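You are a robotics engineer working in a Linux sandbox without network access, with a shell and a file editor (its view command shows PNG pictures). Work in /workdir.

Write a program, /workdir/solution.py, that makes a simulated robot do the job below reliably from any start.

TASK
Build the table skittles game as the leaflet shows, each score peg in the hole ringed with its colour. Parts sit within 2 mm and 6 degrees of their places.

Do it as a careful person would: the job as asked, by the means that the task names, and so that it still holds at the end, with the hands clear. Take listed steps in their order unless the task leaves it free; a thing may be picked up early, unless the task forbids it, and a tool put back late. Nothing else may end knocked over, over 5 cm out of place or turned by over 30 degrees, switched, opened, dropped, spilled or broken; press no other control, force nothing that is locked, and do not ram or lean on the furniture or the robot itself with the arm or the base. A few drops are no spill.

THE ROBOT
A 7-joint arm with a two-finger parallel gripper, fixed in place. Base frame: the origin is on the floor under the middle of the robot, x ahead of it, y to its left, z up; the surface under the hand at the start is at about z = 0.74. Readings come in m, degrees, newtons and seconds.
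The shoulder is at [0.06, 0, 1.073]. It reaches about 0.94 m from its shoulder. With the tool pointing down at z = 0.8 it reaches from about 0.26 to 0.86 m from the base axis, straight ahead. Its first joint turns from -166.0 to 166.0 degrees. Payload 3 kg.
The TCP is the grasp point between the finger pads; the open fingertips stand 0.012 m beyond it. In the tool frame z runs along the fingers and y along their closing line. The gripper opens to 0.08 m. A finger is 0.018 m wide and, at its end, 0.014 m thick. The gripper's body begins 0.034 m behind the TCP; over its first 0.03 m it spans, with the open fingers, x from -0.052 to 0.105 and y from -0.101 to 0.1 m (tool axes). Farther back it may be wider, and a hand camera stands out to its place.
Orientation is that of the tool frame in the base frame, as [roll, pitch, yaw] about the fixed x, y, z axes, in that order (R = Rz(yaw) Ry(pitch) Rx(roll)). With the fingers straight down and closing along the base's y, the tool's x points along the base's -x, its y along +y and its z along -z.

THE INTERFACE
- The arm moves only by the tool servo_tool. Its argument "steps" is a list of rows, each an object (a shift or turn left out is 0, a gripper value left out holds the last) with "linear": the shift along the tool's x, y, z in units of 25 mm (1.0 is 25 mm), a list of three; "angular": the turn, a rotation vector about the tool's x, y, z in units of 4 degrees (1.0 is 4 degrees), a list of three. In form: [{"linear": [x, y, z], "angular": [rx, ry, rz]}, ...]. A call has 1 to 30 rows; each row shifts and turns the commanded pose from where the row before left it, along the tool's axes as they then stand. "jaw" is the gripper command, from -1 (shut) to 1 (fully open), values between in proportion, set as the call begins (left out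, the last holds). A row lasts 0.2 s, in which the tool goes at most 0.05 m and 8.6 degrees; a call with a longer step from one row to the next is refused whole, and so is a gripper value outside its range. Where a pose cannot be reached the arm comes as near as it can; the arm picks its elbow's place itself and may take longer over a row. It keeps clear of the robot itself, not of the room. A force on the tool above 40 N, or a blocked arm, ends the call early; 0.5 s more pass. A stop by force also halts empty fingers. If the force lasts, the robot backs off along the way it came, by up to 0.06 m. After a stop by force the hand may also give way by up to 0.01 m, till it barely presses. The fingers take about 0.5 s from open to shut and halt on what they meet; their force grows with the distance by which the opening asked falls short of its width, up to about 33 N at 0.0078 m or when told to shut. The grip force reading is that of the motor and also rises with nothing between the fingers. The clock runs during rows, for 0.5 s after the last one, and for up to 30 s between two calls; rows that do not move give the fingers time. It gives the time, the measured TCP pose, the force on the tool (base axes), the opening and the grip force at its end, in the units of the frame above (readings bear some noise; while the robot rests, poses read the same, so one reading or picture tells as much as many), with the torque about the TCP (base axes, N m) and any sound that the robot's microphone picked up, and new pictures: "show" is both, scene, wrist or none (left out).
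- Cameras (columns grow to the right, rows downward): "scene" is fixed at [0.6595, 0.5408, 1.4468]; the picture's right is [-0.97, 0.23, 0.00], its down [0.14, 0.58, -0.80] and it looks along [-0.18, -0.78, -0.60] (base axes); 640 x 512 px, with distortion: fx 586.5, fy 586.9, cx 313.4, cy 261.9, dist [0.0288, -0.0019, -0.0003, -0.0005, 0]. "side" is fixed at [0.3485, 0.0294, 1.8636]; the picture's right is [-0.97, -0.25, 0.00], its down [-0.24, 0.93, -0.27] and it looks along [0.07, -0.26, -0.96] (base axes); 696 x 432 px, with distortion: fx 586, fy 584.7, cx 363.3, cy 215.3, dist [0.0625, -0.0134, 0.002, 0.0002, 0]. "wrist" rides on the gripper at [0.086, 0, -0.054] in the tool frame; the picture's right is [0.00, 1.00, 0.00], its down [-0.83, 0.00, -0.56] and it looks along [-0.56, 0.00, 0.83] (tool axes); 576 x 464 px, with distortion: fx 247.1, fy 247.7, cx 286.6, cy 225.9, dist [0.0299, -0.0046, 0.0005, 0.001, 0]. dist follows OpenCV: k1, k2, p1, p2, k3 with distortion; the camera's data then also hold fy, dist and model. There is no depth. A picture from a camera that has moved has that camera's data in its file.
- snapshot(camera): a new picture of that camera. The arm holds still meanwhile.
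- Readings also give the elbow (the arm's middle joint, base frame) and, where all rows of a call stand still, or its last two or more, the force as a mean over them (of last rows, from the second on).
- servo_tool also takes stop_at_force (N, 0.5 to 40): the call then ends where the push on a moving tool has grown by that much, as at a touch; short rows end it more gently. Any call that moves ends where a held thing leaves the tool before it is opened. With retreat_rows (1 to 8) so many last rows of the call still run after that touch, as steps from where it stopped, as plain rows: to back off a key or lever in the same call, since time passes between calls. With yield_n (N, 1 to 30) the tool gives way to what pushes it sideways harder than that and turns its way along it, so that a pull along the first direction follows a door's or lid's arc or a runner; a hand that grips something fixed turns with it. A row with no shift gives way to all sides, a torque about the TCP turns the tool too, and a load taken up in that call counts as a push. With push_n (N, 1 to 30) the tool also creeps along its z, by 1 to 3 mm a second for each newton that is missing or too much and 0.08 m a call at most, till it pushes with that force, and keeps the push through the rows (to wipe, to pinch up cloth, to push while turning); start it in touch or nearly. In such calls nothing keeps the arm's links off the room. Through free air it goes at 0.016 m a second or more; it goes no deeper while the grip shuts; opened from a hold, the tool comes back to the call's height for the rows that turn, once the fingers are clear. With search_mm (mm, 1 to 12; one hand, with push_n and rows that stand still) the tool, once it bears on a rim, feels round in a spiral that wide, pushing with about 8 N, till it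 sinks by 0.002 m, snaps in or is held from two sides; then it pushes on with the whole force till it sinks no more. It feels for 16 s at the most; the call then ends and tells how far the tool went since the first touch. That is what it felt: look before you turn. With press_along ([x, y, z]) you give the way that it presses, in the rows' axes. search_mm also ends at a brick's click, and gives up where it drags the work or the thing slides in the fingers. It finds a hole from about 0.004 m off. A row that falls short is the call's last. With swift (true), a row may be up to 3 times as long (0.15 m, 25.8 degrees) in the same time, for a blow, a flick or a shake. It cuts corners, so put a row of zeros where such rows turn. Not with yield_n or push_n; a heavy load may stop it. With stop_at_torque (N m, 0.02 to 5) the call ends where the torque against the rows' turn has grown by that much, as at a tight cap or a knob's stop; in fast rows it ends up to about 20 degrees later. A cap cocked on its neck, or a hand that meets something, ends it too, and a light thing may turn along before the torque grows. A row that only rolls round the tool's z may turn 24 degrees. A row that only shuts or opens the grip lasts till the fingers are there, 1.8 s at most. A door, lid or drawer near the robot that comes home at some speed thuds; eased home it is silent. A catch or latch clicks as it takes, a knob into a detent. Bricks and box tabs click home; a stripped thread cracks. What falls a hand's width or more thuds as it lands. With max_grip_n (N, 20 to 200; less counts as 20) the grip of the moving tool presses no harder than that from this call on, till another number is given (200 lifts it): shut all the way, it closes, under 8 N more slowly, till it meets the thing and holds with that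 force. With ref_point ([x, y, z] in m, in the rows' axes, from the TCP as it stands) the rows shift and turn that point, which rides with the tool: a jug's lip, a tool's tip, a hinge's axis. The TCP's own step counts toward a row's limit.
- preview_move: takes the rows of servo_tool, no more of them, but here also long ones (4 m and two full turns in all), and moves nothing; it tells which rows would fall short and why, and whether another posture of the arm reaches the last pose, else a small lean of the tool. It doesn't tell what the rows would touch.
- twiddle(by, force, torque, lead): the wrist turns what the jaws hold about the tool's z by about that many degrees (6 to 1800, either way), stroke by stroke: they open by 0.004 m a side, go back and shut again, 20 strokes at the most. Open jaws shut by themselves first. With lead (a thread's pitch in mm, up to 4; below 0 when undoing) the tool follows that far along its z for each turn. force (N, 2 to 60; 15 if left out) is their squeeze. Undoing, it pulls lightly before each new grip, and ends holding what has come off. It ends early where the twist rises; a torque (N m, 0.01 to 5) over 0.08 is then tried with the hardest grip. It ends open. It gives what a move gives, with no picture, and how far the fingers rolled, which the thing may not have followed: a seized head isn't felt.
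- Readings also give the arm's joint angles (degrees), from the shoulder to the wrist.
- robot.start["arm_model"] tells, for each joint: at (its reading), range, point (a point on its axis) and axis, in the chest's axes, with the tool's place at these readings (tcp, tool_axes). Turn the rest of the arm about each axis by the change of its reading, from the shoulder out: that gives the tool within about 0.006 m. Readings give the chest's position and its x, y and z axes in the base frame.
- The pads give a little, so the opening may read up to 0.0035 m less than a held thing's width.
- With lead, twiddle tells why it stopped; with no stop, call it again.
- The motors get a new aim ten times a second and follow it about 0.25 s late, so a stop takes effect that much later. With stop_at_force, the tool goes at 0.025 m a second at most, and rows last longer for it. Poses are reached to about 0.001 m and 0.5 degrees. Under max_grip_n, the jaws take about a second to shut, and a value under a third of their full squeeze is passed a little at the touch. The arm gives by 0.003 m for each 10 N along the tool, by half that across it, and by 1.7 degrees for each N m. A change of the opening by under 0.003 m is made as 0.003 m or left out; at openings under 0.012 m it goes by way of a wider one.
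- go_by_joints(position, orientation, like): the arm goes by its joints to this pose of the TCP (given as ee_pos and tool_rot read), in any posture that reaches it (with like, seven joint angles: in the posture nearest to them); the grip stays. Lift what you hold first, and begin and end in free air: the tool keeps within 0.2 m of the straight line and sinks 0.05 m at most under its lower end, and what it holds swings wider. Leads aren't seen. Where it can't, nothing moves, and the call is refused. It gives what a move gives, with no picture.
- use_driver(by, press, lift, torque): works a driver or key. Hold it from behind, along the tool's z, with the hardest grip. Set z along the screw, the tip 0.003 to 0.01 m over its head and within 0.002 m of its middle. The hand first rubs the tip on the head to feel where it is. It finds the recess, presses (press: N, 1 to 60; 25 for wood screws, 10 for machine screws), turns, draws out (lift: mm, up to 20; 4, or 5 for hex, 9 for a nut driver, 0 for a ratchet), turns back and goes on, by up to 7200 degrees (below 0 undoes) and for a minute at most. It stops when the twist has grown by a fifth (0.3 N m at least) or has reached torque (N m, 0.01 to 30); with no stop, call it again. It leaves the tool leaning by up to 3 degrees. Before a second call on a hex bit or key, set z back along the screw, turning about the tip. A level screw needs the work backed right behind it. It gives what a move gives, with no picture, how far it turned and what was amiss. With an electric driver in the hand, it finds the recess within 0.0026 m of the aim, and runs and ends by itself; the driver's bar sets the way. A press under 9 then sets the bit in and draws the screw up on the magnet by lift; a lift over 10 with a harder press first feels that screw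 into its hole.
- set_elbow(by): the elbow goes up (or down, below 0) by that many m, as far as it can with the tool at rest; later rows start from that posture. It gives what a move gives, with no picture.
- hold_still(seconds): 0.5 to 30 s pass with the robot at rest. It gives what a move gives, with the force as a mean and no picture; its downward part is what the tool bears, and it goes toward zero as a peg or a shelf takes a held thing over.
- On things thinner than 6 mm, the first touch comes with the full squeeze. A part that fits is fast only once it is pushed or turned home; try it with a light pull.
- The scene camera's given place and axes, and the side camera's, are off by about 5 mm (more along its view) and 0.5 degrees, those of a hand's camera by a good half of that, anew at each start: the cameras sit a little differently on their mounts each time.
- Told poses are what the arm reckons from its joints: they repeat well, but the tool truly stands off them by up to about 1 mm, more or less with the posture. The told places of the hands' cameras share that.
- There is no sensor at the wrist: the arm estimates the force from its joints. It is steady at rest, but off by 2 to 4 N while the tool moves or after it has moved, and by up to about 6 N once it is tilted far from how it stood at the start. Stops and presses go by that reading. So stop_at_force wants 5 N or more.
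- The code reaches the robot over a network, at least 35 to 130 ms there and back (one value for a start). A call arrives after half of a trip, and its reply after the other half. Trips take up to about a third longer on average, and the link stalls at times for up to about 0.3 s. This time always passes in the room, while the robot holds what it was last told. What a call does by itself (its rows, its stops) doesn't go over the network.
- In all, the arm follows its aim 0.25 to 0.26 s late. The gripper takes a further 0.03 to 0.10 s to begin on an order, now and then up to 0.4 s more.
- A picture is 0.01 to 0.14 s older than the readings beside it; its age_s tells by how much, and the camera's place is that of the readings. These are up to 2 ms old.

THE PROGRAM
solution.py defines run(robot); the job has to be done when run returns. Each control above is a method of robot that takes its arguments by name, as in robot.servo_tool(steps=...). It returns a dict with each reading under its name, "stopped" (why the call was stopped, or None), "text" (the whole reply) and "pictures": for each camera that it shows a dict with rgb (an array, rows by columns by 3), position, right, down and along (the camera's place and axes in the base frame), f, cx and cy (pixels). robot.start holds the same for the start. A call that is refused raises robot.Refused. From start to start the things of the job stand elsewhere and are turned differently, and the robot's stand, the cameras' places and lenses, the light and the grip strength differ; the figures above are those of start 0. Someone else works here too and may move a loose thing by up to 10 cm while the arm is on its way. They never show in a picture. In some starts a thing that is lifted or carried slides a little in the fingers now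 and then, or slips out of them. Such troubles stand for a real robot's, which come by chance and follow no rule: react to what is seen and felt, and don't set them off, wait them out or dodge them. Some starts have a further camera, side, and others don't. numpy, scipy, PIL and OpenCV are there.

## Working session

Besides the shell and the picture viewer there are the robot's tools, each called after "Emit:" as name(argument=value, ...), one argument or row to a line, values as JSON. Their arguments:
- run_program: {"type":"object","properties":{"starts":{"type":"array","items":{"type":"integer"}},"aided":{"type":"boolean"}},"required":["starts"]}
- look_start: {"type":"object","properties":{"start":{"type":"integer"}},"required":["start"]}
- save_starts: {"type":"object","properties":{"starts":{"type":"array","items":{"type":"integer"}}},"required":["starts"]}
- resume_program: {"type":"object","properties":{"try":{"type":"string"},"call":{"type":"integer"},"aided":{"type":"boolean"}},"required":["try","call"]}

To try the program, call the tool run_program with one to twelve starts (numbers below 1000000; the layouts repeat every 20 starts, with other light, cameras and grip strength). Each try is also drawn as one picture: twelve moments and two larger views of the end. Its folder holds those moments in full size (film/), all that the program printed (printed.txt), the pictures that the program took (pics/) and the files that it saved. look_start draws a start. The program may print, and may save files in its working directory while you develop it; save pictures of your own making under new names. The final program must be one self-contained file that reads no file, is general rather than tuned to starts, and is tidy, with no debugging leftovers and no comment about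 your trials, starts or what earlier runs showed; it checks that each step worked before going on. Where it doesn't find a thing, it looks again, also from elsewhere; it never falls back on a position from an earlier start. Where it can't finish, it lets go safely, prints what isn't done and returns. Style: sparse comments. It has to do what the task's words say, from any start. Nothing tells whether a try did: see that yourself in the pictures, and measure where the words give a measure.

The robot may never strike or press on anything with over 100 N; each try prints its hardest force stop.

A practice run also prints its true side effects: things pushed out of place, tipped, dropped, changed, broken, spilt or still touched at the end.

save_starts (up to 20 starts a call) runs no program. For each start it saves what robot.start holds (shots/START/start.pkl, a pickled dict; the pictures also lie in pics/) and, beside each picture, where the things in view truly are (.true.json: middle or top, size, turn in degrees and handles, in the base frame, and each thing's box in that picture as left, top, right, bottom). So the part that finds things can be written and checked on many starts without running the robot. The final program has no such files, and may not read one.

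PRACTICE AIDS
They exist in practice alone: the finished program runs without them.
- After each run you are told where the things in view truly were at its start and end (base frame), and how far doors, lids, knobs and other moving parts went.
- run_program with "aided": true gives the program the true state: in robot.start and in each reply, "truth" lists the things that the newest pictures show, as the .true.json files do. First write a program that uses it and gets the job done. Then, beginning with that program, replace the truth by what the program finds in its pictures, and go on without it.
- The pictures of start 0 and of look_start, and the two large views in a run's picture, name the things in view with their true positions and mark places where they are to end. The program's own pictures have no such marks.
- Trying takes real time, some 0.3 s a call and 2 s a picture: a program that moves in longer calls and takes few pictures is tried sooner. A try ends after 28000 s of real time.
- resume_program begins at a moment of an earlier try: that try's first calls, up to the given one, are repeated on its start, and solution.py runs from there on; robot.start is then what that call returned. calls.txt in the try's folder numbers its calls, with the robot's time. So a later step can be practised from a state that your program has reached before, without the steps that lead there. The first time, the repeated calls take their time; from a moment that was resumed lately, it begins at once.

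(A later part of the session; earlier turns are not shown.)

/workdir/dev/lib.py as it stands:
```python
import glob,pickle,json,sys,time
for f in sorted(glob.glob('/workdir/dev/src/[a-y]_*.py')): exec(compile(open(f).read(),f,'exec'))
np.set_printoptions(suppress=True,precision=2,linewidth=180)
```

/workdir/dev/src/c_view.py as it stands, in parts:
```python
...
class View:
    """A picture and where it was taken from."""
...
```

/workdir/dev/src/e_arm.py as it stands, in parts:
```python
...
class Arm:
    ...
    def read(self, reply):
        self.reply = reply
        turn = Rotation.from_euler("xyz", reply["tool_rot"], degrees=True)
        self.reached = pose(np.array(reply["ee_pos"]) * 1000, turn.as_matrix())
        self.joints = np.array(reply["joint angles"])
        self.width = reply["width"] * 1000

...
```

Emit:
run_program(
  starts=[1,2,3,4,5,6,7,8,10],
)

```text
start 1: the program ran to its end; ended at 62 s after 23 calls; force stops 0; side effects: none; picture: runs/008_start1/film.png
truly, at the start (base frame, m): skittle table middle [0.585, 0.25, 0.758], turned -90.0 degrees; corner post middle [0.611, 0.591, 0.773], turned 160.0 degrees; corner post middle [0.53, 0.608, 0.773], turned 91.0 degrees; corner post middle [0.689, 0.518, 0.773], turned -160.0 degrees; corner post middle [0.707, 0.603, 0.773], turned -141.0 degrees; long rail middle [0.435, 0.52, 0.766], turned -90.0 degrees; short rail middle [0.62, 0.679, 0.759], turned -32.0 degrees; long rail middle [0.477, 0.52, 0.766], turned -90.0 degrees; short rail middle [0.561, 0.52, 0.766], turned -90.0 degrees; small skittle middle [0.405, -0.091, 0.78], turned 104.0 degrees; small skittle middle [0.526, 0.072, 0.78], turned -151.0 degrees; small skittle middle [0.504, -0.062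, 0.78], turned -59.0 degrees; small skittle middle [0.62, -0.045, 0.78], turned -3.0 degrees; king skittle middle [0.679, 0.048, 0.786], turned -60.0 degrees; small skittle middle [0.548, -0.194, 0.771], turned 110.0 degrees; small skittle middle [0.406, -0.138, 0.78], turned 174.0 degrees
truly, at the end (base frame, m): skittle table middle [0.585, 0.25, 0.758], turned -90.0 degrees; corner post middle [0.611, 0.591, 0.773], turned 160.0 degrees; corner post middle [0.53, 0.608, 0.773], turned 91.0 degrees; corner post middle [0.689, 0.518, 0.773], turned -160.0 degrees; corner post middle [0.707, 0.603, 0.773], turned -141.0 degrees; long rail middle [0.435, 0.52, 0.766], turned -90.0 degrees; short rail middle [0.62, 0.679, 0.759], turned -32.0 degrees; long rail middle [0.477, 0.52, 0.766], turned -90.0 degrees; short rail middle [0.561, 0.52, 0.766], turned -90.0 degrees; small skittle middle [0.405, -0.091, 0.78], turned 104.0 degrees; small skittle middle [0.526, 0.072, 0.78], turned -151.0 degrees; small skittle middle [0.504, -0.062, 0.78], turned -59.0 degrees; small skittle middle [0.62, -0.045, 0.78], turned -3.0 degrees; king skittle middle [0.679, 0.048, 0.786], turned -60.0 degrees; small skittle middle [0.548, -0.194, 0.771], turned 110.0 degrees; small skittle middle [0.406, -0.138, 0.78], turned 174.0 degrees
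[ 1.79 -0.19 -0.05  0.   -0.    0.14 -2.23 -1.08 -3.7  -0.11  0.13 -0.15] [0.81 0.88 0.97 0.94 0.78 0.83] [178 206 226 215 223 234]

start 2: the program ran to its end; ended at 63 s after 23 calls; force stops 0; side effects: none; picture: runs/008_start2/film.png
truly, at the start (base frame, m): skittle table middle [0.308, 0.449, 0.758], turned -45.0 degrees; corner post middle [0.046, 0.793, 0.764], turned 120.0 degrees; corner post middle [0.018, 0.722, 0.773], turned -70.0 degrees; corner post middle [0.203, 0.685, 0.773], turned -41.0 degrees; corner post middle [0.107, 0.39, 0.773], turned -122.0 degrees; long rail middle [0.011, 0.534, 0.766], turned -45.0 degrees; short rail middle [0.07, 0.593, 0.766], turned -45.0 degrees; long rail middle [0.04, 0.564, 0.766], turned -45.0 degrees; short rail middle [0.105, 0.728, 0.763], turned -129.0 degrees; small skittle middle [0.501, 0.02, 0.771], turned 32.0 degrees; small skittle middle [0.366, 0.232, 0.78], turned -56.0 degrees; small skittle middle [0.627, 0.159, 0.771], turned -66.0 degrees; small skittle middle [0.624, 0.221, 0.78], turned 27.0 degrees; king skittle middle [0.419, 0.326, 0.786], turned 55.0 degrees; small skittle middle [0.619, 0.306, 0.78], turned 78.0 degrees; small skittle middle [0.543, 0.163, 0.78], turned -106.0 degrees
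truly, at the end (base frame, m): skittle table middle [0.308, 0.449, 0.758], turned -45.0 degrees; corner post middle [0.046, 0.793, 0.764], turned 120.0 degrees; corner post middle [0.018, 0.722, 0.773], turned -70.0 degrees; corner post middle [0.203, 0.685, 0.773], turned -41.0 degrees; corner post middle [0.107, 0.39, 0.773], turned -122.0 degrees; long rail middle [0.011, 0.534, 0.766], turned -45.0 degrees; short rail middle [0.07, 0.593, 0.766], turned -45.0 degrees; long rail middle [0.04, 0.564, 0.766], turned -45.0 degrees; short rail middle [0.105, 0.728, 0.763], turned -129.0 degrees; small skittle middle [0.501, 0.02, 0.771], turned 32.0 degrees; small skittle middle [0.366, 0.232, 0.78], turned -56.0 degrees; small skittle middle [0.627, 0.159, 0.771], turned -66.0 degrees; small skittle middle [0.624, 0.221, 0.78], turned 27.0 degrees; king skittle middle [0.419, 0.326, 0.786], turned 55.0 degrees; small skittle middle [0.619, 0.306, 0.78], turned 78.0 degrees; small skittle middle [0.543, 0.163, 0.78], turned -106.0 degrees
[-0.16  4.9  -0.37 -0.    0.01 -0.23  1.46  1.33  1.44 -0.33 -0.11  0.4 ] [0.81 0.91 0.87 0.96 0.87 0.8 ] [178 197 224 217 225 229]

start 3: the program ran to its end; ended at 62 s after 23 calls; force stops 0; side effects: none; picture: runs/008_start3/film.png
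truly, at the start (base frame, m): skittle table middle [0.343, 0.414, 0.758], turned -45.0 degrees; corner post middle [0.048, 0.743, 0.764], turned -77.0 degrees; corner post middle [0.156, 0.68, 0.773], turned 32.0 degrees; corner post middle [0.022, 0.576, 0.773], turned -75.0 degrees; corner post middle [0.287, 0.635, 0.773], turned -132.0 degrees; long rail middle [-0.005, 0.51, 0.763], turned 140.0 degrees; short rail middle [0.105, 0.558, 0.766], turned -45.0 degrees; long rail middle [0.07, 0.68, 0.763], turned -133.0 degrees; short rail middle [0.173, 0.579, 0.763], turned -29.0 degrees; small skittle middle [0.622, 0.262, 0.78], turned -56.0 degrees; small skittle middle [0.575, 0.343, 0.78], turned -35.0 degrees; small skittle middle [0.573, 0.117, 0.78], turned 83.0 degrees; small skittle middle [0.569, 0.214, 0.78], turned -179.0 degrees; king skittle middle [0.456, 0.286, 0.786], turned -137.0 degrees; small skittle middle [0.602, 0.185, 0.78], turned 153.0 degrees; small skittle middle [0.51, 0.146, 0.78], turned -36.0 degrees
truly, at the end (base frame, m): skittle table middle [0.343, 0.414, 0.758], turned -45.0 degrees; corner post middle [0.048, 0.743, 0.764], turned -77.0 degrees; corner post middle [0.156, 0.68, 0.773], turned 32.0 degrees; corner post middle [0.022, 0.576, 0.773], turned -75.0 degrees; corner post middle [0.287, 0.635, 0.773], turned -132.0 degrees; long rail middle [-0.005, 0.51, 0.763], turned 140.0 degrees; short rail middle [0.105, 0.558, 0.766], turned -45.0 degrees; long rail middle [0.07, 0.68, 0.763], turned -133.0 degrees; short rail middle [0.173, 0.579, 0.763], turned -29.0 degrees; small skittle middle [0.622, 0.262, 0.78], turned -56.0 degrees; small skittle middle [0.575, 0.343, 0.78], turned -35.0 degrees; small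 skittle middle [0.573, 0.117, 0.78], turned 83.0 degrees; small skittle middle [0.569, 0.214, 0.78], turned -179.0 degrees; king skittle middle [0.456, 0.286, 0.786], turned -137.0 degrees; small skittle middle [0.602, 0.185, 0.78], turned 153.0 degrees; small skittle middle [0.51, 0.146, 0.78], turned -36.0 degrees
[ 1.26  4.45 -0.1   0.03 -0.05  1.03  0.31  1.01  7.12 -0.07 -0.   -0.43] [0.99 0.99 0.99 0.98 0.99 0.99] [178 197 222 214 218 225]

start 4: the program ran to its end; ended at 63 s after 23 calls; force stops 0; side effects: none; picture: runs/008_start4/film.png
truly, at the start (base frame, m): skittle table middle [0.52, 0.237, 0.758], turned -45.0 degrees; corner post middle [0.205, 0.458, 0.773], turned -55.0 degrees; corner post middle [0.402, 0.493, 0.773], turned 26.0 degrees; corner post middle [0.173, 0.323, 0.773], turned 142.0 degrees; corner post middle [0.533, 0.471, 0.751], turned 123.0 degrees; long rail middle [0.33, 0.438, 0.763], turned 140.0 degrees; short rail middle [0.282, 0.381, 0.766], turned -45.0 degrees; long rail middle [0.252, 0.351, 0.766], turned -45.0 degrees; short rail middle [0.289, 0.583, 0.754], turned 47.0 degrees; small skittle middle [0.759, -0.074, 0.78], turned -138.0 degrees; small skittle middle [0.631, 0.054, 0.78], turned 71.0 degrees; small skittle middle [0.706, -0.087, 0.78], turned 77.0 degrees; small skittle middle [0.733, -0.173, 0.771], turned -45.0 degrees; king skittle middle [0.662, 0.132, 0.786], turned -122.0 degrees; small skittle middle [0.707, -0.028, 0.78], turned -21.0 degrees; small skittle middle [0.704, 0.065, 0.78], turned 38.0 degrees
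truly, at the end (base frame, m): skittle table middle [0.52, 0.237, 0.758], turned -45.0 degrees; corner post middle [0.205, 0.458, 0.773], turned -55.0 degrees; corner post middle [0.402, 0.493, 0.773], turned 26.0 degrees; corner post middle [0.173, 0.323, 0.773], turned 142.0 degrees; corner post middle [0.533, 0.471, 0.751], turned 123.0 degrees; long rail middle [0.33, 0.438, 0.763], turned 140.0 degrees; short rail middle [0.282, 0.381, 0.766], turned -45.0 degrees; long rail middle [0.252, 0.351, 0.766], turned -45.0 degrees; short rail middle [0.289, 0.583, 0.754], turned 47.0 degrees; small skittle middle [0.759, -0.074, 0.78], turned -138.0 degrees; small skittle middle [0.631, 0.054, 0.78], turned 71.0 degrees; small skittle middle [0.706, -0.087, 0.78], turned 77.0 degrees; small skittle middle [0.733, -0.173, 0.771], turned -45.0 degrees; king skittle middle [0.662, 0.132, 0.786], turned -122.0 degrees; small skittle middle [0.707, -0.028, 0.78], turned -21.0 degrees; small skittle middle [0.704, 0.065, 0.78], turned 38.0 degrees
[ 0.17  5.93  0.33  0.04 -0.02 -0.14  0.16  4.    3.4  -0.07  0.01  0.1 ] [0.98 0.99 1.   1.   1.   1.  ] [178 195 223 214 223 225]

start 5: the program ran to its end; ended at 63 s after 23 calls; force stops 0; side effects: none; picture: runs/008_start5/film.png
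truly, at the start (base frame, m): skittle table middle [0.343, 0.484, 0.758], turned -45.0 degrees; corner post middle [0.051, 0.814, 0.764], turned 91.0 degrees; corner post middle [0.183, 0.67, 0.773], turned -10.0 degrees; corner post middle [0.169, 0.756, 0.773], turned -139.0 degrees; corner post middle [0.222, 0.759, 0.773], turned -89.0 degrees; long rail middle [0.046, 0.569, 0.766], turned -45.0 degrees; short rail middle [0.105, 0.629, 0.766], turned -45.0 degrees; long rail middle [0.076, 0.599, 0.766], turned -45.0 degrees; short rail middle [0.135, 0.658, 0.766], turned -45.0 degrees; small skittle middle [0.397, 0.211, 0.78], turned -5.0 degrees; small skittle middle [0.315, 0.255, 0.78], turned 115.0 degrees; small skittle middle [0.548, 0.138, 0.78], turned 140.0 degrees; small skittle middle [0.677, 0.239, 0.771], turned 15.0 degrees; king skittle middle [0.426, 0.317, 0.786], turned 90.0 degrees; small skittle middle [0.434, 0.235, 0.78], turned 62.0 degrees; small skittle middle [0.568, 0.286, 0.78], turned -126.0 degrees
truly, at the end (base frame, m): skittle table middle [0.343, 0.484, 0.758], turned -45.0 degrees; corner post middle [0.051, 0.814, 0.764], turned 91.0 degrees; corner post middle [0.183, 0.67, 0.773], turned -10.0 degrees; corner post middle [0.169, 0.756, 0.773], turned -139.0 degrees; corner post middle [0.222, 0.759, 0.773], turned -89.0 degrees; long rail middle [0.046, 0.569, 0.766], turned -45.0 degrees; short rail middle [0.105, 0.629, 0.766], turned -45.0 degrees; long rail middle [0.076, 0.599, 0.766], turned -45.0 degrees; short rail middle [0.135, 0.658, 0.766], turned -45.0 degrees; small skittle middle [0.397, 0.211, 0.78], turned -5.0 degrees; small skittle middle [0.315, 0.255, 0.78], turned 115.0 degrees; small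 skittle middle [0.548, 0.138, 0.78], turned 140.0 degrees; small skittle middle [0.677, 0.239, 0.771], turned 15.0 degrees; king skittle middle [0.426, 0.317, 0.786], turned 90.0 degrees; small skittle middle [0.434, 0.235, 0.78], turned 62.0 degrees; small skittle middle [0.568, 0.286, 0.78], turned -126.0 degrees
[ 2.83  0.56  0.74  0.04  0.12 -0.39  3.66 -3.17 12.7   0.01 -0.28  0.01] [0.9  1.   1.   1.   0.97 0.97] [178 195 220 209 210 226]

start 6: the program ran to its end; ended at 63 s after 23 calls; force stops 0; side effects: none; picture: runs/008_start6/film.png
truly, at the start (base frame, m): skittle table middle [0.414, 0.484, 0.758], turned -45.0 degrees; corner post middle [0.236, 0.728, 0.773], turned 158.0 degrees; corner post middle [0.265, 0.77, 0.773], turned 117.0 degrees; corner post middle [0.176, 0.738, 0.773], turned -97.0 degrees; corner post middle [0.25, 0.559, 0.773], turned -146.0 degrees; long rail middle [0.117, 0.569, 0.766], turned -45.0 degrees; short rail middle [0.176, 0.629, 0.766], turned -45.0 degrees; long rail middle [0.146, 0.599, 0.766], turned -45.0 degrees; short rail middle [0.143, 0.827, 0.744], turned 29.0 degrees; small skittle middle [0.468, 0.155, 0.771], turned -123.0 degrees; small skittle middle [0.298, 0.325, 0.771], turned 81.0 degrees; small skittle middle [0.614, 0.182, 0.78], turned -67.0 degrees; small skittle middle [0.738, 0.274, 0.78], turned 1.0 degrees; king skittle middle [0.605, 0.447, 0.786], turned 8.0 degrees; small skittle middle [0.617, 0.307, 0.78], turned -73.0 degrees; small skittle middle [0.545, 0.121, 0.78], turned 73.0 degrees
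truly, at the end (base frame, m): skittle table middle [0.414, 0.484, 0.758], turned -45.0 degrees; corner post middle [0.236, 0.728, 0.773], turned 158.0 degrees; corner post middle [0.265, 0.77, 0.773], turned 117.0 degrees; corner post middle [0.176, 0.738, 0.773], turned -97.0 degrees; corner post middle [0.25, 0.559, 0.773], turned -146.0 degrees; long rail middle [0.117, 0.569, 0.766], turned -45.0 degrees; short rail middle [0.176, 0.629, 0.766], turned -45.0 degrees; long rail middle [0.146, 0.599, 0.766], turned -45.0 degrees; short rail middle [0.143, 0.827, 0.744], turned 29.0 degrees; small skittle middle [0.468, 0.155, 0.771], turned -123.0 degrees; small skittle middle [0.298, 0.325, 0.771], turned 81.0 degrees; small skittle middle [0.614, 0.182, 0.78], turned -67.0 degrees; small skittle middle [0.738, 0.274, 0.78], turned 1.0 degrees; king skittle middle [0.605, 0.447, 0.786], turned 8.0 degrees; small skittle middle [0.617, 0.307, 0.78], turned -73.0 degrees; small skittle middle [0.545, 0.121, 0.78], turned 73.0 degrees
[-2.12 -0.3  -0.66 -0.01 -0.   -0.09  3.01 -2.61 -1.32 -0.31 -0.09  0.09] [0.97 0.99 1.   0.95 0.97 0.9 ] [178 198 223 218 227 234]

start 7: the program ran to its end; ended at 63 s after 23 calls; force stops 0; side effects: none; picture: runs/008_start7/film.png
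truly, at the start (base frame, m): skittle table middle [0.378, 0.52, 0.758], turned -45.0 degrees; corner post middle [0.085, 0.852, 0.764], turned -4.0 degrees; corner post middle [0.214, 0.716, 0.773], turned 34.0 degrees; corner post middle [0.175, 0.76, 0.773], turned 128.0 degrees; corner post middle [0.268, 0.79, 0.773], turned 98.0 degrees; long rail middle [0.081, 0.605, 0.766], turned -45.0 degrees; short rail middle [0.141, 0.664, 0.766], turned -45.0 degrees; long rail middle [0.111, 0.634, 0.766], turned -45.0 degrees; short rail middle [0.137, 0.819, 0.763], turned 49.0 degrees; small skittle middle [0.648, 0.209, 0.771], turned 126.0 degrees; small skittle middle [0.499, 0.351, 0.78], turned -45.0 degrees; small skittle middle [0.699, 0.348, 0.78], turned 140.0 degrees; small skittle middle [0.425, 0.251, 0.78], turned 8.0 degrees; king skittle middle [0.479, 0.39, 0.786], turned 50.0 degrees; small skittle middle [0.58, 0.365, 0.78], turned 51.0 degrees; small skittle middle [0.542, 0.27, 0.78], turned 35.0 degrees
truly, at the end (base frame, m): skittle table middle [0.378, 0.52, 0.758], turned -45.0 degrees; corner post middle [0.085, 0.852, 0.764], turned -4.0 degrees; corner post middle [0.214, 0.716, 0.773], turned 34.0 degrees; corner post middle [0.175, 0.76, 0.773], turned 128.0 degrees; corner post middle [0.268, 0.79, 0.773], turned 98.0 degrees; long rail middle [0.081, 0.605, 0.766], turned -45.0 degrees; short rail middle [0.141, 0.664, 0.766], turned -45.0 degrees; long rail middle [0.111, 0.634, 0.766], turned -45.0 degrees; short rail middle [0.137, 0.819, 0.763], turned 49.0 degrees; small skittle middle [0.648, 0.209, 0.771], turned 126.0 degrees; small skittle middle [0.499, 0.351, 0.78], turned -45.0 degrees; small skittle middle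 [0.699, 0.348, 0.78], turned 140.0 degrees; small skittle middle [0.425, 0.251, 0.78], turned 8.0 degrees; king skittle middle [0.479, 0.39, 0.786], turned 50.0 degrees; small skittle middle [0.58, 0.365, 0.78], turned 51.0 degrees; small skittle middle [0.542, 0.27, 0.78], turned 35.0 degrees
[-0.3   0.33 -0.26 -0.01 -0.01  0.07  0.48 -0.58 -1.81  0.04  0.06  0.09] [0.99 1.   0.99 1.   0.99 0.88] [178 202 225 216 228 234]

start 8: the program ran to its end; ended at 62 s after 23 calls; force stops 0; side effects: none; picture: runs/008_start8/film.png
truly, at the start (base frame, m): skittle table middle [0.409, -0.35, 0.758], turned -135.0 degrees; corner post middle [0.682, -0.013, 0.764], turned 107.0 degrees; corner post middle [0.75, -0.127, 0.773], turned -57.0 degrees; corner post middle [0.641, -0.169, 0.773], turned 164.0 degrees; corner post middle [0.587, -0.224, 0.773], turned -35.0 degrees; long rail middle [0.491, -0.052, 0.766], turned -135.0 degrees; short rail middle [0.66, -0.24, 0.763], turned 39.0 degrees; long rail middle [0.521, -0.081, 0.766], turned -135.0 degrees; short rail middle [0.581, -0.14, 0.766], turned -135.0 degrees; small skittle middle [0.087, -0.454, 0.78], turned -29.0 degrees; small skittle middle [0.402, -0.622, 0.749], turned -130.0 degrees; small skittle middle [0.187, -0.479, 0.78], turned 158.0 degrees; small skittle middle [0.042, -0.473, 0.78], turned 18.0 degrees; king skittle middle [0.332, -0.557, 0.786], turned 36.0 degrees; small skittle middle [0.207, -0.587, 0.78], turned -29.0 degrees; small skittle middle [0.273, -0.726, 0.749], turned -147.0 degrees
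truly, at the end (base frame, m): skittle table middle [0.409, -0.35, 0.758], turned -135.0 degrees; corner post middle [0.682, -0.013, 0.764], turned 107.0 degrees; corner post middle [0.75, -0.127, 0.773], turned -57.0 degrees; corner post middle [0.641, -0.169, 0.773], turned 164.0 degrees; corner post middle [0.587, -0.224, 0.773], turned -35.0 degrees; long rail middle [0.491, -0.052, 0.766], turned -135.0 degrees; short rail middle [0.66, -0.24, 0.763], turned 39.0 degrees; long rail middle [0.521, -0.081, 0.766], turned -135.0 degrees; short rail middle [0.581, -0.14, 0.766], turned -135.0 degrees; small skittle middle [0.087, -0.454, 0.78], turned -29.0 degrees; small skittle middle [0.402, -0.622, 0.749], turned -130.0 degrees; small skittle middle [0.187, -0.479, 0.78], turned 158.0 degrees; small skittle middle [0.042, -0.473, 0.78], turned 18.0 degrees; king skittle middle [0.332, -0.557, 0.786], turned 36.0 degrees; small skittle middle [0.207, -0.587, 0.78], turned -29.0 degrees; small skittle middle [0.273, -0.726, 0.749], turned -147.0 degrees
[ 1.45  0.23 -0.02  0.   -0.02 -0.47 -0.17 -1.4   2.71 -0.18 -0.25  0.03] [1. 1. 1. 1. 1. 1.] [178 197 223 214 217 232]

start 10: the program ran to its end; ended at 63 s after 23 calls; force stops 0; side effects: none; picture: runs/008_start10/film.png
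truly, at the start (base frame, m): skittle table middle [0.343, 0.484, 0.758], turned -45.0 degrees; corner post middle [0.152, 0.692, 0.773], turned -48.0 degrees; corner post middle [0.212, 0.703, 0.773], turned 13.0 degrees; corner post middle [0.019, 0.714, 0.773], turned 55.0 degrees; corner post middle [0.267, 0.806, 0.751], turned -64.0 degrees; long rail middle [-0.027, 0.619, 0.763], turned 126.0 degrees; short rail middle [0.105, 0.629, 0.766], turned -45.0 degrees; long rail middle [0.076, 0.599, 0.766], turned -45.0 degrees; short rail middle [0.145, 0.757, 0.763], turned 46.0 degrees; small skittle middle [0.478, 0.099, 0.78], turned -90.0 degrees; small skittle middle [0.22, 0.351, 0.78], turned -110.0 degrees; small skittle middle [0.479, 0.3, 0.78], turned 165.0 degrees; small skittle middle [0.518, 0.229, 0.78], turned -135.0 degrees; king skittle middle [0.441, 0.327, 0.786], turned -131.0 degrees; small skittle middle [0.564, 0.163, 0.78], turned 84.0 degrees; small skittle middle [0.537, 0.329, 0.78], turned 179.0 degrees
truly, at the end (base frame, m): skittle table middle [0.343, 0.484, 0.758], turned -45.0 degrees; corner post middle [0.152, 0.692, 0.773], turned -48.0 degrees; corner post middle [0.212, 0.703, 0.773], turned 13.0 degrees; corner post middle [0.019, 0.714, 0.773], turned 55.0 degrees; corner post middle [0.267, 0.806, 0.751], turned -64.0 degrees; long rail middle [-0.027, 0.619, 0.763], turned 126.0 degrees; short rail middle [0.105, 0.629, 0.766], turned -45.0 degrees; long rail middle [0.076, 0.599, 0.766], turned -45.0 degrees; short rail middle [0.145, 0.757, 0.763], turned 46.0 degrees; small skittle middle [0.478, 0.099, 0.78], turned -90.0 degrees; small skittle middle [0.22, 0.351, 0.78], turned -110.0 degrees; small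 skittle middle [0.479, 0.3, 0.78], turned 165.0 degrees; small skittle middle [0.518, 0.229, 0.78], turned -135.0 degrees; king skittle middle [0.441, 0.327, 0.786], turned -131.0 degrees; small skittle middle [0.564, 0.163, 0.78], turned 84.0 degrees; small skittle middle [0.537, 0.329, 0.78], turned 179.0 degrees
[ 1.46  4.34 -0.27 -0.    0.03 -0.05 -0.43  1.82 -3.41 -0.22 -0.28  0.11] [0.82 0.86 0.75 0.8  0.87 0.8 ] [178 208 228 217 228 231]
```

Emit:
run_program(
  starts=[11,12,13,14,15,16,17,18,19],
)

```text
start 11: the program ran to its end; ended at 62 s after 23 calls; force stops 0; side effects: none; picture: runs/009_start11/film.png
truly, at the start (base frame, m): skittle table middle [0.414, 0.484, 0.758], turned -45.0 degrees; corner post middle [0.081, 0.762, 0.764], turned 142.0 degrees; corner post middle [0.248, 0.778, 0.773], turned 6.0 degrees; corner post middle [0.209, 0.757, 0.773], turned 111.0 degrees; corner post middle [0.311, 0.623, 0.773], turned -94.0 degrees; long rail middle [0.117, 0.569, 0.766], turned -45.0 degrees; short rail middle [0.176, 0.629, 0.766], turned -45.0 degrees; long rail middle [0.146, 0.599, 0.766], turned -45.0 degrees; short rail middle [0.206, 0.658, 0.766], turned -45.0 degrees; small skittle middle [0.722, 0.337, 0.78], turned -10.0 degrees; small skittle middle [0.441, 0.286, 0.78], turned 175.0 degrees; small skittle middle [0.561, 0.129, 0.78], turned -129.0 degrees; small skittle middle [0.604, 0.04, 0.771], turned -63.0 degrees; king skittle middle [0.622, 0.449, 0.786], turned -106.0 degrees; small skittle middle [0.677, 0.106, 0.771], turned -140.0 degrees; small skittle middle [0.609, 0.15, 0.78], turned 35.0 degrees
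truly, at the end (base frame, m): skittle table middle [0.414, 0.484, 0.758], turned -45.0 degrees; corner post middle [0.081, 0.762, 0.764], turned 142.0 degrees; corner post middle [0.248, 0.778, 0.773], turned 6.0 degrees; corner post middle [0.209, 0.757, 0.773], turned 111.0 degrees; corner post middle [0.311, 0.623, 0.773], turned -94.0 degrees; long rail middle [0.117, 0.569, 0.766], turned -45.0 degrees; short rail middle [0.176, 0.629, 0.766], turned -45.0 degrees; long rail middle [0.146, 0.599, 0.766], turned -45.0 degrees; short rail middle [0.206, 0.658, 0.766], turned -45.0 degrees; small skittle middle [0.722, 0.337, 0.78], turned -10.0 degrees; small skittle middle [0.441, 0.286, 0.78], turned 175.0 degrees; small skittle middle [0.561, 0.129, 0.78], turned -129.0 degrees; small skittle middle [0.604, 0.04, 0.771], turned -63.0 degrees; king skittle middle [0.622, 0.449, 0.786], turned -106.0 degrees; small skittle middle [0.677, 0.106, 0.771], turned -140.0 degrees; small skittle middle [0.609, 0.15, 0.78], turned 35.0 degrees
[ 1.98  1.92  1.38  0.03 -0.03  0.27 -2.49  1.   -2.35 -0.28  0.19 -0.33] [0.89 0.92 0.96 0.9  0.94 0.87] [178 201 226 212 226 231]

start 12: the program ran to its end; ended at 62 s after 23 calls; force stops 0; side effects: none; picture: runs/009_start12/film.png
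truly, at the start (base frame, m): skittle table middle [0.414, -0.272, 0.758], turned -135.0 degrees; corner post middle [0.759, -0.058, 0.773], turned 173.0 degrees; corner post middle [0.723, -0.083, 0.773], turned -142.0 degrees; corner post middle [0.62, -0.084, 0.773], turned -94.0 degrees; corner post middle [0.69, -0.221, 0.751], turned 36.0 degrees; long rail middle [0.499, 0.025, 0.766], turned -135.0 degrees; short rail middle [0.707, -0.003, 0.763], turned 42.0 degrees; long rail middle [0.528, -0.005, 0.766], turned -135.0 degrees; short rail middle [0.588, -0.064, 0.766], turned -135.0 degrees; small skittle middle [0.066, -0.536, 0.771], turned -57.0 degrees; small skittle middle [0.224, -0.351, 0.78], turned -135.0 degrees; small skittle middle [0.165, -0.665, 0.749], turned 144.0 degrees; small skittle middle [0.099, -0.656, 0.749], turned -74.0 degrees; king skittle middle [0.254, -0.374, 0.786], turned 54.0 degrees; small skittle middle [0.08, -0.416, 0.78], turned 34.0 degrees; small skittle middle [0.066, -0.375, 0.78], turned 67.0 degrees
truly, at the end (base frame, m): skittle table middle [0.414, -0.272, 0.758], turned -135.0 degrees; corner post middle [0.759, -0.058, 0.773], turned 173.0 degrees; corner post middle [0.723, -0.083, 0.773], turned -142.0 degrees; corner post middle [0.62, -0.084, 0.773], turned -94.0 degrees; corner post middle [0.69, -0.221, 0.751], turned 36.0 degrees; long rail middle [0.499, 0.025, 0.766], turned -135.0 degrees; short rail middle [0.707, -0.003, 0.763], turned 42.0 degrees; long rail middle [0.528, -0.005, 0.766], turned -135.0 degrees; short rail middle [0.588, -0.064, 0.766], turned -135.0 degrees; small skittle middle [0.066, -0.536, 0.771], turned -57.0 degrees; small skittle middle [0.224, -0.351, 0.78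], turned -135.0 degrees; small skittle middle [0.165, -0.665, 0.749], turned 144.0 degrees; small skittle middle [0.099, -0.656, 0.749], turned -74.0 degrees; king skittle middle [0.254, -0.374, 0.786], turned 54.0 degrees; small skittle middle [0.08, -0.416, 0.78], turned 34.0 degrees; small skittle middle [0.066, -0.375, 0.78], turned 67.0 degrees
[ 0.06 -0.24  0.12 -0.13  0.03  0.04 -0.44 -1.75  3.59 -0.17  0.23 -0.07] [0.99 0.99 1.   0.99 0.91 0.99] [177 197 222 213 214 232]

start 13: the program ran to its end; ended at 61 s after 23 calls; force stops 0; side effects: none; picture: runs/009_start13/film.png
truly, at the start (base frame, m): skittle table middle [0.378, 0.378, 0.758], turned -45.0 degrees; corner post middle [0.119, 0.658, 0.773], turned -129.0 degrees; corner post middle [0.183, 0.593, 0.773], turned -39.0 degrees; corner post middle [0.253, 0.568, 0.773], turned -100.0 degrees; corner post middle [0.275, 0.658, 0.773], turned 32.0 degrees; long rail middle [0.081, 0.463, 0.766], turned -45.0 degrees; short rail middle [0.141, 0.523, 0.766], turned -45.0 degrees; long rail middle [0.111, 0.493, 0.766], turned -45.0 degrees; short rail middle [0.142, 0.747, 0.754], turned 34.0 degrees; small skittle middle [0.577, 0.202, 0.78], turned -161.0 degrees; small skittle middle [0.565, 0.326, 0.78], turned 8.0 degrees; small skittle middle [0.753, 0.113, 0.771], turned 46.0 degrees; small skittle middle [0.634, 0.312, 0.771], turned 65.0 degrees; king skittle middle [0.486, 0.248, 0.786], turned 86.0 degrees; small skittle middle [0.586, 0.089, 0.78], turned 123.0 degrees; small skittle middle [0.679, 0.091, 0.771], turned -77.0 degrees
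truly, at the end (base frame, m): skittle table middle [0.378, 0.378, 0.758], turned -45.0 degrees; corner post middle [0.119, 0.658, 0.773], turned -129.0 degrees; corner post middle [0.183, 0.593, 0.773], turned -39.0 degrees; corner post middle [0.253, 0.568, 0.773], turned -100.0 degrees; corner post middle [0.275, 0.658, 0.773], turned 32.0 degrees; long rail middle [0.081, 0.463, 0.766], turned -45.0 degrees; short rail middle [0.141, 0.523, 0.766], turned -45.0 degrees; long rail middle [0.111, 0.493, 0.766], turned -45.0 degrees; short rail middle [0.142, 0.747, 0.754], turned 34.0 degrees; small skittle middle [0.577, 0.202, 0.78], turned -161.0 degrees; small skittle middle [0.565, 0.326, 0.78], turned 8.0 degrees; small skittle middle [0.753, 0.113, 0.771], turned 46.0 degrees; small skittle middle [0.634, 0.312, 0.771], turned 65.0 degrees; king skittle middle [0.486, 0.248, 0.786], turned 86.0 degrees; small skittle middle [0.586, 0.089, 0.78], turned 123.0 degrees; small skittle middle [0.679, 0.091, 0.771], turned -77.0 degrees
[-1.24  3.49  0.25 -0.02 -0.03  0.1   0.25  2.74  2.38  0.07  0.3  -0.16] [0.73 0.8  0.89 0.82 0.81 0.77] [178 195 222 214 222 231]

start 14: the program ran to its end; ended at 62 s after 23 calls; force stops 0; side effects: none; picture: runs/009_start14/film.png
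truly, at the start (base frame, m): skittle table middle [0.378, 0.449, 0.758], turned -45.0 degrees; corner post middle [0.057, 0.684, 0.773], turned -166.0 degrees; corner post middle [0.066, 0.766, 0.764], turned -106.0 degrees; corner post middle [0.26, 0.675, 0.773], turned 121.0 degrees; corner post middle [0.282, 0.799, 0.751], turned -31.0 degrees; long rail middle [0.081, 0.534, 0.766], turned -45.0 degrees; short rail middle [0.186, 0.721, 0.763], turned -88.0 degrees; long rail middle [0.111, 0.564, 0.766], turned -45.0 degrees; short rail middle [0.171, 0.623, 0.766], turned -45.0 degrees; small skittle middle [0.541, 0.011, 0.771], turned 120.0 degrees; small skittle middle [0.62, 0.448, 0.749], turned 131.0 degrees; small skittle middle [0.667, 0.19, 0.78], turned -58.0 degrees; small skittle middle [0.674, 0.116, 0.771], turned -113.0 degrees; king skittle middle [0.595, 0.363, 0.786], turned 145.0 degrees; small skittle middle [0.583, 0.104, 0.78], turned -119.0 degrees; small skittle middle [0.701, 0.167, 0.771], turned -3.0 degrees
truly, at the end (base frame, m): skittle table middle [0.378, 0.449, 0.758], turned -45.0 degrees; corner post middle [0.057, 0.684, 0.773], turned -166.0 degrees; corner post middle [0.066, 0.766, 0.764], turned -106.0 degrees; corner post middle [0.26, 0.675, 0.773], turned 121.0 degrees; corner post middle [0.282, 0.799, 0.751], turned -31.0 degrees; long rail middle [0.081, 0.534, 0.766], turned -45.0 degrees; short rail middle [0.186, 0.721, 0.763], turned -88.0 degrees; long rail middle [0.111, 0.564, 0.766], turned -45.0 degrees; short rail middle [0.171, 0.623, 0.766], turned -45.0 degrees; small skittle middle [0.541, 0.011, 0.771], turned 120.0 degrees; small skittle middle [0.62, 0.448, 0.749], turned 131.0 degrees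; small skittle middle [0.667, 0.19, 0.78], turned -58.0 degrees; small skittle middle [0.674, 0.116, 0.771], turned -113.0 degrees; king skittle middle [0.595, 0.363, 0.786], turned 145.0 degrees; small skittle middle [0.583, 0.104, 0.78], turned -119.0 degrees; small skittle middle [0.701, 0.167, 0.771], turned -3.0 degrees
[-2.04  6.13  0.49  0.02  0.01  1.12 -0.74  2.94 -7.4   0.09  0.32 -0.2 ] [0.98 0.97 1.   1.   0.97 1.  ] [178 213 229 221 234 234]

start 15: the program ran to its end; ended at 63 s after 23 calls; force stops 0; side effects: none; picture: runs/009_start15/film.png
truly, at the start (base frame, m): skittle table middle [0.535, 0.2, 0.758], turned -90.0 degrees; corner post middle [0.508, 0.541, 0.773], turned -173.0 degrees; corner post middle [0.654, 0.639, 0.751], turned 174.0 degrees; corner post middle [0.388, 0.633, 0.751], turned -175.0 degrees; corner post middle [0.657, 0.486, 0.773], turned -108.0 degrees; long rail middle [0.385, 0.47, 0.766], turned -90.0 degrees; short rail middle [0.543, 0.456, 0.763], turned -87.0 degrees; long rail middle [0.427, 0.47, 0.766], turned -90.0 degrees; short rail middle [0.359, 0.494, 0.763], turned 95.0 degrees; small skittle middle [0.462, -0.099, 0.78], turned 60.0 degrees; small skittle middle [0.49, -0.014, 0.78], turned -48.0 degrees; small skittle middle [0.566, -0.024, 0.78], turned 122.0 degrees; small skittle middle [0.527, -0.182, 0.78], turned 145.0 degrees; king skittle middle [0.655, 0.024, 0.786], turned -145.0 degrees; small skittle middle [0.356, -0.02, 0.78], turned 77.0 degrees; small skittle middle [0.341, -0.166, 0.771], turned -75.0 degrees
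truly, at the end (base frame, m): skittle table middle [0.535, 0.2, 0.758], turned -90.0 degrees; corner post middle [0.508, 0.541, 0.773], turned -173.0 degrees; corner post middle [0.654, 0.639, 0.751], turned 174.0 degrees; corner post middle [0.388, 0.633, 0.751], turned -175.0 degrees; corner post middle [0.657, 0.486, 0.773], turned -108.0 degrees; long rail middle [0.385, 0.47, 0.766], turned -90.0 degrees; short rail middle [0.543, 0.456, 0.763], turned -87.0 degrees; long rail middle [0.427, 0.47, 0.766], turned -90.0 degrees; short rail middle [0.359, 0.494, 0.763], turned 95.0 degrees; small skittle middle [0.462, -0.099, 0.78], turned 60.0 degrees; small skittle middle [0.49, -0.014, 0.78], turned -48.0 degrees; small skittle middle [0.566, -0.024, 0.78], turned 122.0 degrees; small skittle middle [0.527, -0.182, 0.78], turned 145.0 degrees; king skittle middle [0.655, 0.024, 0.786], turned -145.0 degrees; small skittle middle [0.356, -0.02, 0.78], turned 77.0 degrees; small skittle middle [0.341, -0.166, 0.771], turned -75.0 degrees
[-0.37 -1.13  0.5  -0.01 -0.01  0.27  0.36 -1.76  2.55  0.02  0.02 -0.07] [1. 1. 1. 1. 1. 1.] [178 197 221 212 221 234]

start 16: the program ran to its end; ended at 64 s after 23 calls; force stops 0; side effects: none; picture: runs/009_start16/film.png
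truly, at the start (base frame, m): skittle table middle [0.587, 0.382, 0.758], turned -46.0 degrees; corner post middle [0.372, 0.622, 0.773], turned -38.0 degrees; corner post middle [0.207, 0.514, 0.773], turned -150.0 degrees; corner post middle [0.416, 0.606, 0.773], turned -120.0 degrees; corner post middle [0.432, 0.722, 0.773], turned 119.0 degrees; long rail middle [0.292, 0.473, 0.766], turned -46.0 degrees; short rail middle [0.353, 0.532, 0.766], turned -46.0 degrees; long rail middle [0.322, 0.503, 0.766], turned -46.0 degrees; short rail middle [0.294, 0.682, 0.75], turned 70.0 degrees; small skittle middle [0.77, 0.004, 0.78], turned 145.0 degrees; small skittle middle [0.54, 0.173, 0.78], turned 110.0 degrees; small skittle middle [0.703, 0.086, 0.78], turned 69.0 degrees; small skittle middle [0.841, 0.11, 0.78], turned 176.0 degrees; king skittle middle [0.723, 0.258, 0.786], turned 81.0 degrees; small skittle middle [0.822, 0.262, 0.78], turned -90.0 degrees; small skittle middle [0.722, -0.023, 0.78], turned 101.0 degrees
truly, at the end (base frame, m): skittle table middle [0.587, 0.382, 0.758], turned -46.0 degrees; corner post middle [0.372, 0.622, 0.773], turned -38.0 degrees; corner post middle [0.207, 0.514, 0.773], turned -150.0 degrees; corner post middle [0.416, 0.606, 0.773], turned -120.0 degrees; corner post middle [0.432, 0.722, 0.773], turned 119.0 degrees; long rail middle [0.292, 0.473, 0.766], turned -46.0 degrees; short rail middle [0.353, 0.532, 0.766], turned -46.0 degrees; long rail middle [0.322, 0.503, 0.766], turned -46.0 degrees; short rail middle [0.294, 0.682, 0.75], turned 70.0 degrees; small skittle middle [0.77, 0.004, 0.78], turned 145.0 degrees; small skittle middle [0.54, 0.173, 0.78], turned 110.0 degrees; small skittle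 middle [0.703, 0.086, 0.78], turned 69.0 degrees; small skittle middle [0.841, 0.11, 0.78], turned 176.0 degrees; king skittle middle [0.723, 0.258, 0.786], turned 81.0 degrees; small skittle middle [0.822, 0.262, 0.78], turned -90.0 degrees; small skittle middle [0.722, -0.023, 0.78], turned 101.0 degrees
[-0.39  1.89  0.32 -0.01 -0.   -0.1  -1.6   1.16 -3.42 -0.1   0.19 -0.13] [1. 1. 1. 1. 1. 1.] [178 200 225 214 228 234]

start 17: the program ran to its end; ended at 62 s after 23 calls; force stops 0; side effects: none; picture: runs/009_start17/film.png
truly, at the start (base frame, m): skittle table middle [0.308, 0.449, 0.758], turned -45.0 degrees; corner post middle [-0.057, 0.703, 0.751], turned -144.0 degrees; corner post middle [0.064, 0.828, 0.764], turned -2.0 degrees; corner post middle [0.012, 0.688, 0.773], turned 150.0 degrees; corner post middle [0.219, 0.686, 0.773], turned -158.0 degrees; long rail middle [0.011, 0.534, 0.766], turned -45.0 degrees; short rail middle [0.07, 0.593, 0.766], turned -45.0 degrees; long rail middle [0.04, 0.564, 0.766], turned -45.0 degrees; short rail middle [0.1, 0.623, 0.766], turned -45.0 degrees; small skittle middle [0.542, 0.245, 0.78], turned -135.0 degrees; small skittle middle [0.211, 0.295, 0.78], turned 90.0 degrees; small skittle middle [0.358, 0.171, 0.78], turned -4.0 degrees; small skittle middle [0.51, 0.275, 0.78], turned 85.0 degrees; king skittle middle [0.519, 0.379, 0.786], turned -113.0 degrees; small skittle middle [0.652, 0.356, 0.749], turned -46.0 degrees; small skittle middle [0.43, 0.255, 0.78], turned 174.0 degrees
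truly, at the end (base frame, m): skittle table middle [0.308, 0.449, 0.758], turned -45.0 degrees; corner post middle [-0.057, 0.703, 0.751], turned -144.0 degrees; corner post middle [0.064, 0.828, 0.764], turned -2.0 degrees; corner post middle [0.012, 0.688, 0.773], turned 150.0 degrees; corner post middle [0.219, 0.686, 0.773], turned -158.0 degrees; long rail middle [0.011, 0.534, 0.766], turned -45.0 degrees; short rail middle [0.07, 0.593, 0.766], turned -45.0 degrees; long rail middle [0.04, 0.564, 0.766], turned -45.0 degrees; short rail middle [0.1, 0.623, 0.766], turned -45.0 degrees; small skittle middle [0.542, 0.245, 0.78], turned -135.0 degrees; small skittle middle [0.211, 0.295, 0.78], turned 90.0 degrees; small skittle middle [0.358, 0.171, 0.78], turned -4.0 degrees; small skittle middle [0.51, 0.275, 0.78], turned 85.0 degrees; king skittle middle [0.519, 0.379, 0.786], turned -113.0 degrees; small skittle middle [0.652, 0.356, 0.749], turned -46.0 degrees; small skittle middle [0.43, 0.255, 0.78], turned 174.0 degrees
[-1.64  2.51 -0.2   0.01  0.04  0.72  2.48 -1.18 -5.69 -0.24 -0.17  0.02] [1.   1.   1.   0.98 1.   1.  ] [178 206 228 221 231 234]

start 18: the program ran to its end; ended at 63 s after 23 calls; force stops 0; side effects: none; picture: runs/009_start18/film.png
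truly, at the start (base frame, m): skittle table middle [0.485, 0.1, 0.758], turned -90.0 degrees; corner post middle [0.3, 0.392, 0.773], turned 85.0 degrees; corner post middle [0.576, 0.424, 0.773], turned 109.0 degrees; corner post middle [0.417, 0.484, 0.773], turned -160.0 degrees; corner post middle [0.645, 0.357, 0.751], turned 21.0 degrees; long rail middle [0.514, 0.407, 0.763], turned 98.0 degrees; short rail middle [0.419, 0.37, 0.766], turned -90.0 degrees; long rail middle [0.377, 0.37, 0.766], turned -90.0 degrees; short rail middle [0.461, 0.37, 0.766], turned -90.0 degrees; small skittle middle [0.484, -0.355, 0.749], turned -163.0 degrees; small skittle middle [0.476, -0.103, 0.78], turned 100.0 degrees; small skittle middle [0.307, -0.26, 0.78], turned 156.0 degrees; small skittle middle [0.341, -0.31, 0.771], turned 146.0 degrees; king skittle middle [0.303, 0.026, 0.786], turned 1.0 degrees; small skittle middle [0.339, -0.119, 0.78], turned 142.0 degrees; small skittle middle [0.392, -0.294, 0.78], turned -148.0 degrees
truly, at the end (base frame, m): skittle table middle [0.485, 0.1, 0.758], turned -90.0 degrees; corner post middle [0.3, 0.392, 0.773], turned 85.0 degrees; corner post middle [0.576, 0.424, 0.773], turned 109.0 degrees; corner post middle [0.417, 0.484, 0.773], turned -160.0 degrees; corner post middle [0.645, 0.357, 0.751], turned 21.0 degrees; long rail middle [0.514, 0.407, 0.763], turned 98.0 degrees; short rail middle [0.419, 0.37, 0.766], turned -90.0 degrees; long rail middle [0.377, 0.37, 0.766], turned -90.0 degrees; short rail middle [0.461, 0.37, 0.766], turned -90.0 degrees; small skittle middle [0.484, -0.355, 0.749], turned -163.0 degrees; small skittle middle [0.476, -0.103, 0.78], turned 100.0 degrees; small skittle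 middle [0.307, -0.26, 0.78], turned 156.0 degrees; small skittle middle [0.341, -0.31, 0.771], turned 146.0 degrees; king skittle middle [0.303, 0.026, 0.786], turned 1.0 degrees; small skittle middle [0.339, -0.119, 0.78], turned 142.0 degrees; small skittle middle [0.392, -0.294, 0.78], turned -148.0 degrees
[-0.07  4.81  0.51  0.07  0.03 -0.   -0.02  3.35  2.75 -0.12  0.15 -0.43] [1.   1.   1.   0.94 0.99 1.  ] [178 195 223 214 221 227]

start 19: the program ran to its end; ended at 64 s after 23 calls; force stops 0; side effects: none; picture: runs/009_start19/film.png
truly, at the start (base frame, m): skittle table middle [0.308, 0.449, 0.758], turned -45.0 degrees; corner post middle [0.139, 0.706, 0.773], turned 64.0 degrees; corner post middle [-0.034, 0.712, 0.751], turned -148.0 degrees; corner post middle [0.037, 0.812, 0.751], turned 177.0 degrees; corner post middle [0.197, 0.733, 0.773], turned -167.0 degrees; long rail middle [0.011, 0.534, 0.766], turned -45.0 degrees; short rail middle [0.07, 0.593, 0.766], turned -45.0 degrees; long rail middle [0.04, 0.564, 0.766], turned -45.0 degrees; short rail middle [0.113, 0.657, 0.763], turned -34.0 degrees; small skittle middle [0.487, 0.278, 0.78], turned -109.0 degrees; small skittle middle [0.121, 0.383, 0.78], turned -67.0 degrees; small skittle middle [0.586, 0.104, 0.771], turned 12.0 degrees; small skittle middle [0.524, 0.108, 0.78], turned 82.0 degrees; king skittle middle [0.511, 0.381, 0.786], turned -6.0 degrees; small skittle middle [0.401, 0.131, 0.78], turned -18.0 degrees; small skittle middle [0.417, 0.194, 0.78], turned 117.0 degrees
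truly, at the end (base frame, m): skittle table middle [0.308, 0.449, 0.758], turned -45.0 degrees; corner post middle [0.139, 0.706, 0.773], turned 64.0 degrees; corner post middle [-0.034, 0.712, 0.751], turned -148.0 degrees; corner post middle [0.037, 0.812, 0.751], turned 177.0 degrees; corner post middle [0.197, 0.733, 0.773], turned -167.0 degrees; long rail middle [0.011, 0.534, 0.766], turned -45.0 degrees; short rail middle [0.07, 0.593, 0.766], turned -45.0 degrees; long rail middle [0.04, 0.564, 0.766], turned -45.0 degrees; short rail middle [0.113, 0.657, 0.763], turned -34.0 degrees; small skittle middle [0.487, 0.278, 0.78], turned -109.0 degrees; small skittle middle [0.121, 0.383, 0.78], turned -67.0 degrees; small skittle middle [0.586, 0.104, 0.771], turned 12.0 degrees; small skittle middle [0.524, 0.108, 0.78], turned 82.0 degrees; king skittle middle [0.511, 0.381, 0.786], turned -6.0 degrees; small skittle middle [0.401, 0.131, 0.78], turned -18.0 degrees; small skittle middle [0.417, 0.194, 0.78], turned 117.0 degrees
[-1.28  1.41 -0.45  0.05 -0.01  0.04  1.35  0.06  4.41  0.05  0.08  0.12] [1.   0.94 1.   1.   1.   1.  ] [178 195 222 212 221 232]
```

```bash
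cd /workdir && df -h . | tail -1 && mkdir -p surv && for d in runs/007_* runs/008_* runs/009_*; do n=${d##*start}; mv $d/survey.pkl surv/$n.pkl; done; cat >> dev/lib.py <<'EOF'
def load_survey(n):
    d=pickle.load(open(f'/workdir/surv/{n}.pkl','rb'))
    d['views']=[View(*v) for v in d['views']]
    return d
def save(name,img):
    img=np.asarray(img)
    if img.dtype!=np.uint8: img=(np.clip(img,0,1)*255).astype(np.uint8)
    cv2.imwrite(f'/workdir/v/{name}.png',img[...,::-1] if img.ndim==3 else img)
def sheet(imgs,cols):
    imgs=list(imgs)
    while len(imgs)%cols: imgs.append(np.zeros_like(imgs[0]))
    return np.vstack([np.hstack(imgs[i:i+cols]) for i in range(0,len(imgs),cols)])
EOF
cat > dev/t_sheet.py <<'EOF'
exec(open('/workdir/dev/lib.py').read())
n=int(sys.argv[1]);d=load_survey(n)
save('s',sheet([v.rgb[:400] for v in d['views']][::1],4))
EOF
python3 dev/t_sheet.py 12
```

```text
/dev/vda        252G  2.1G   80G   3% /
```

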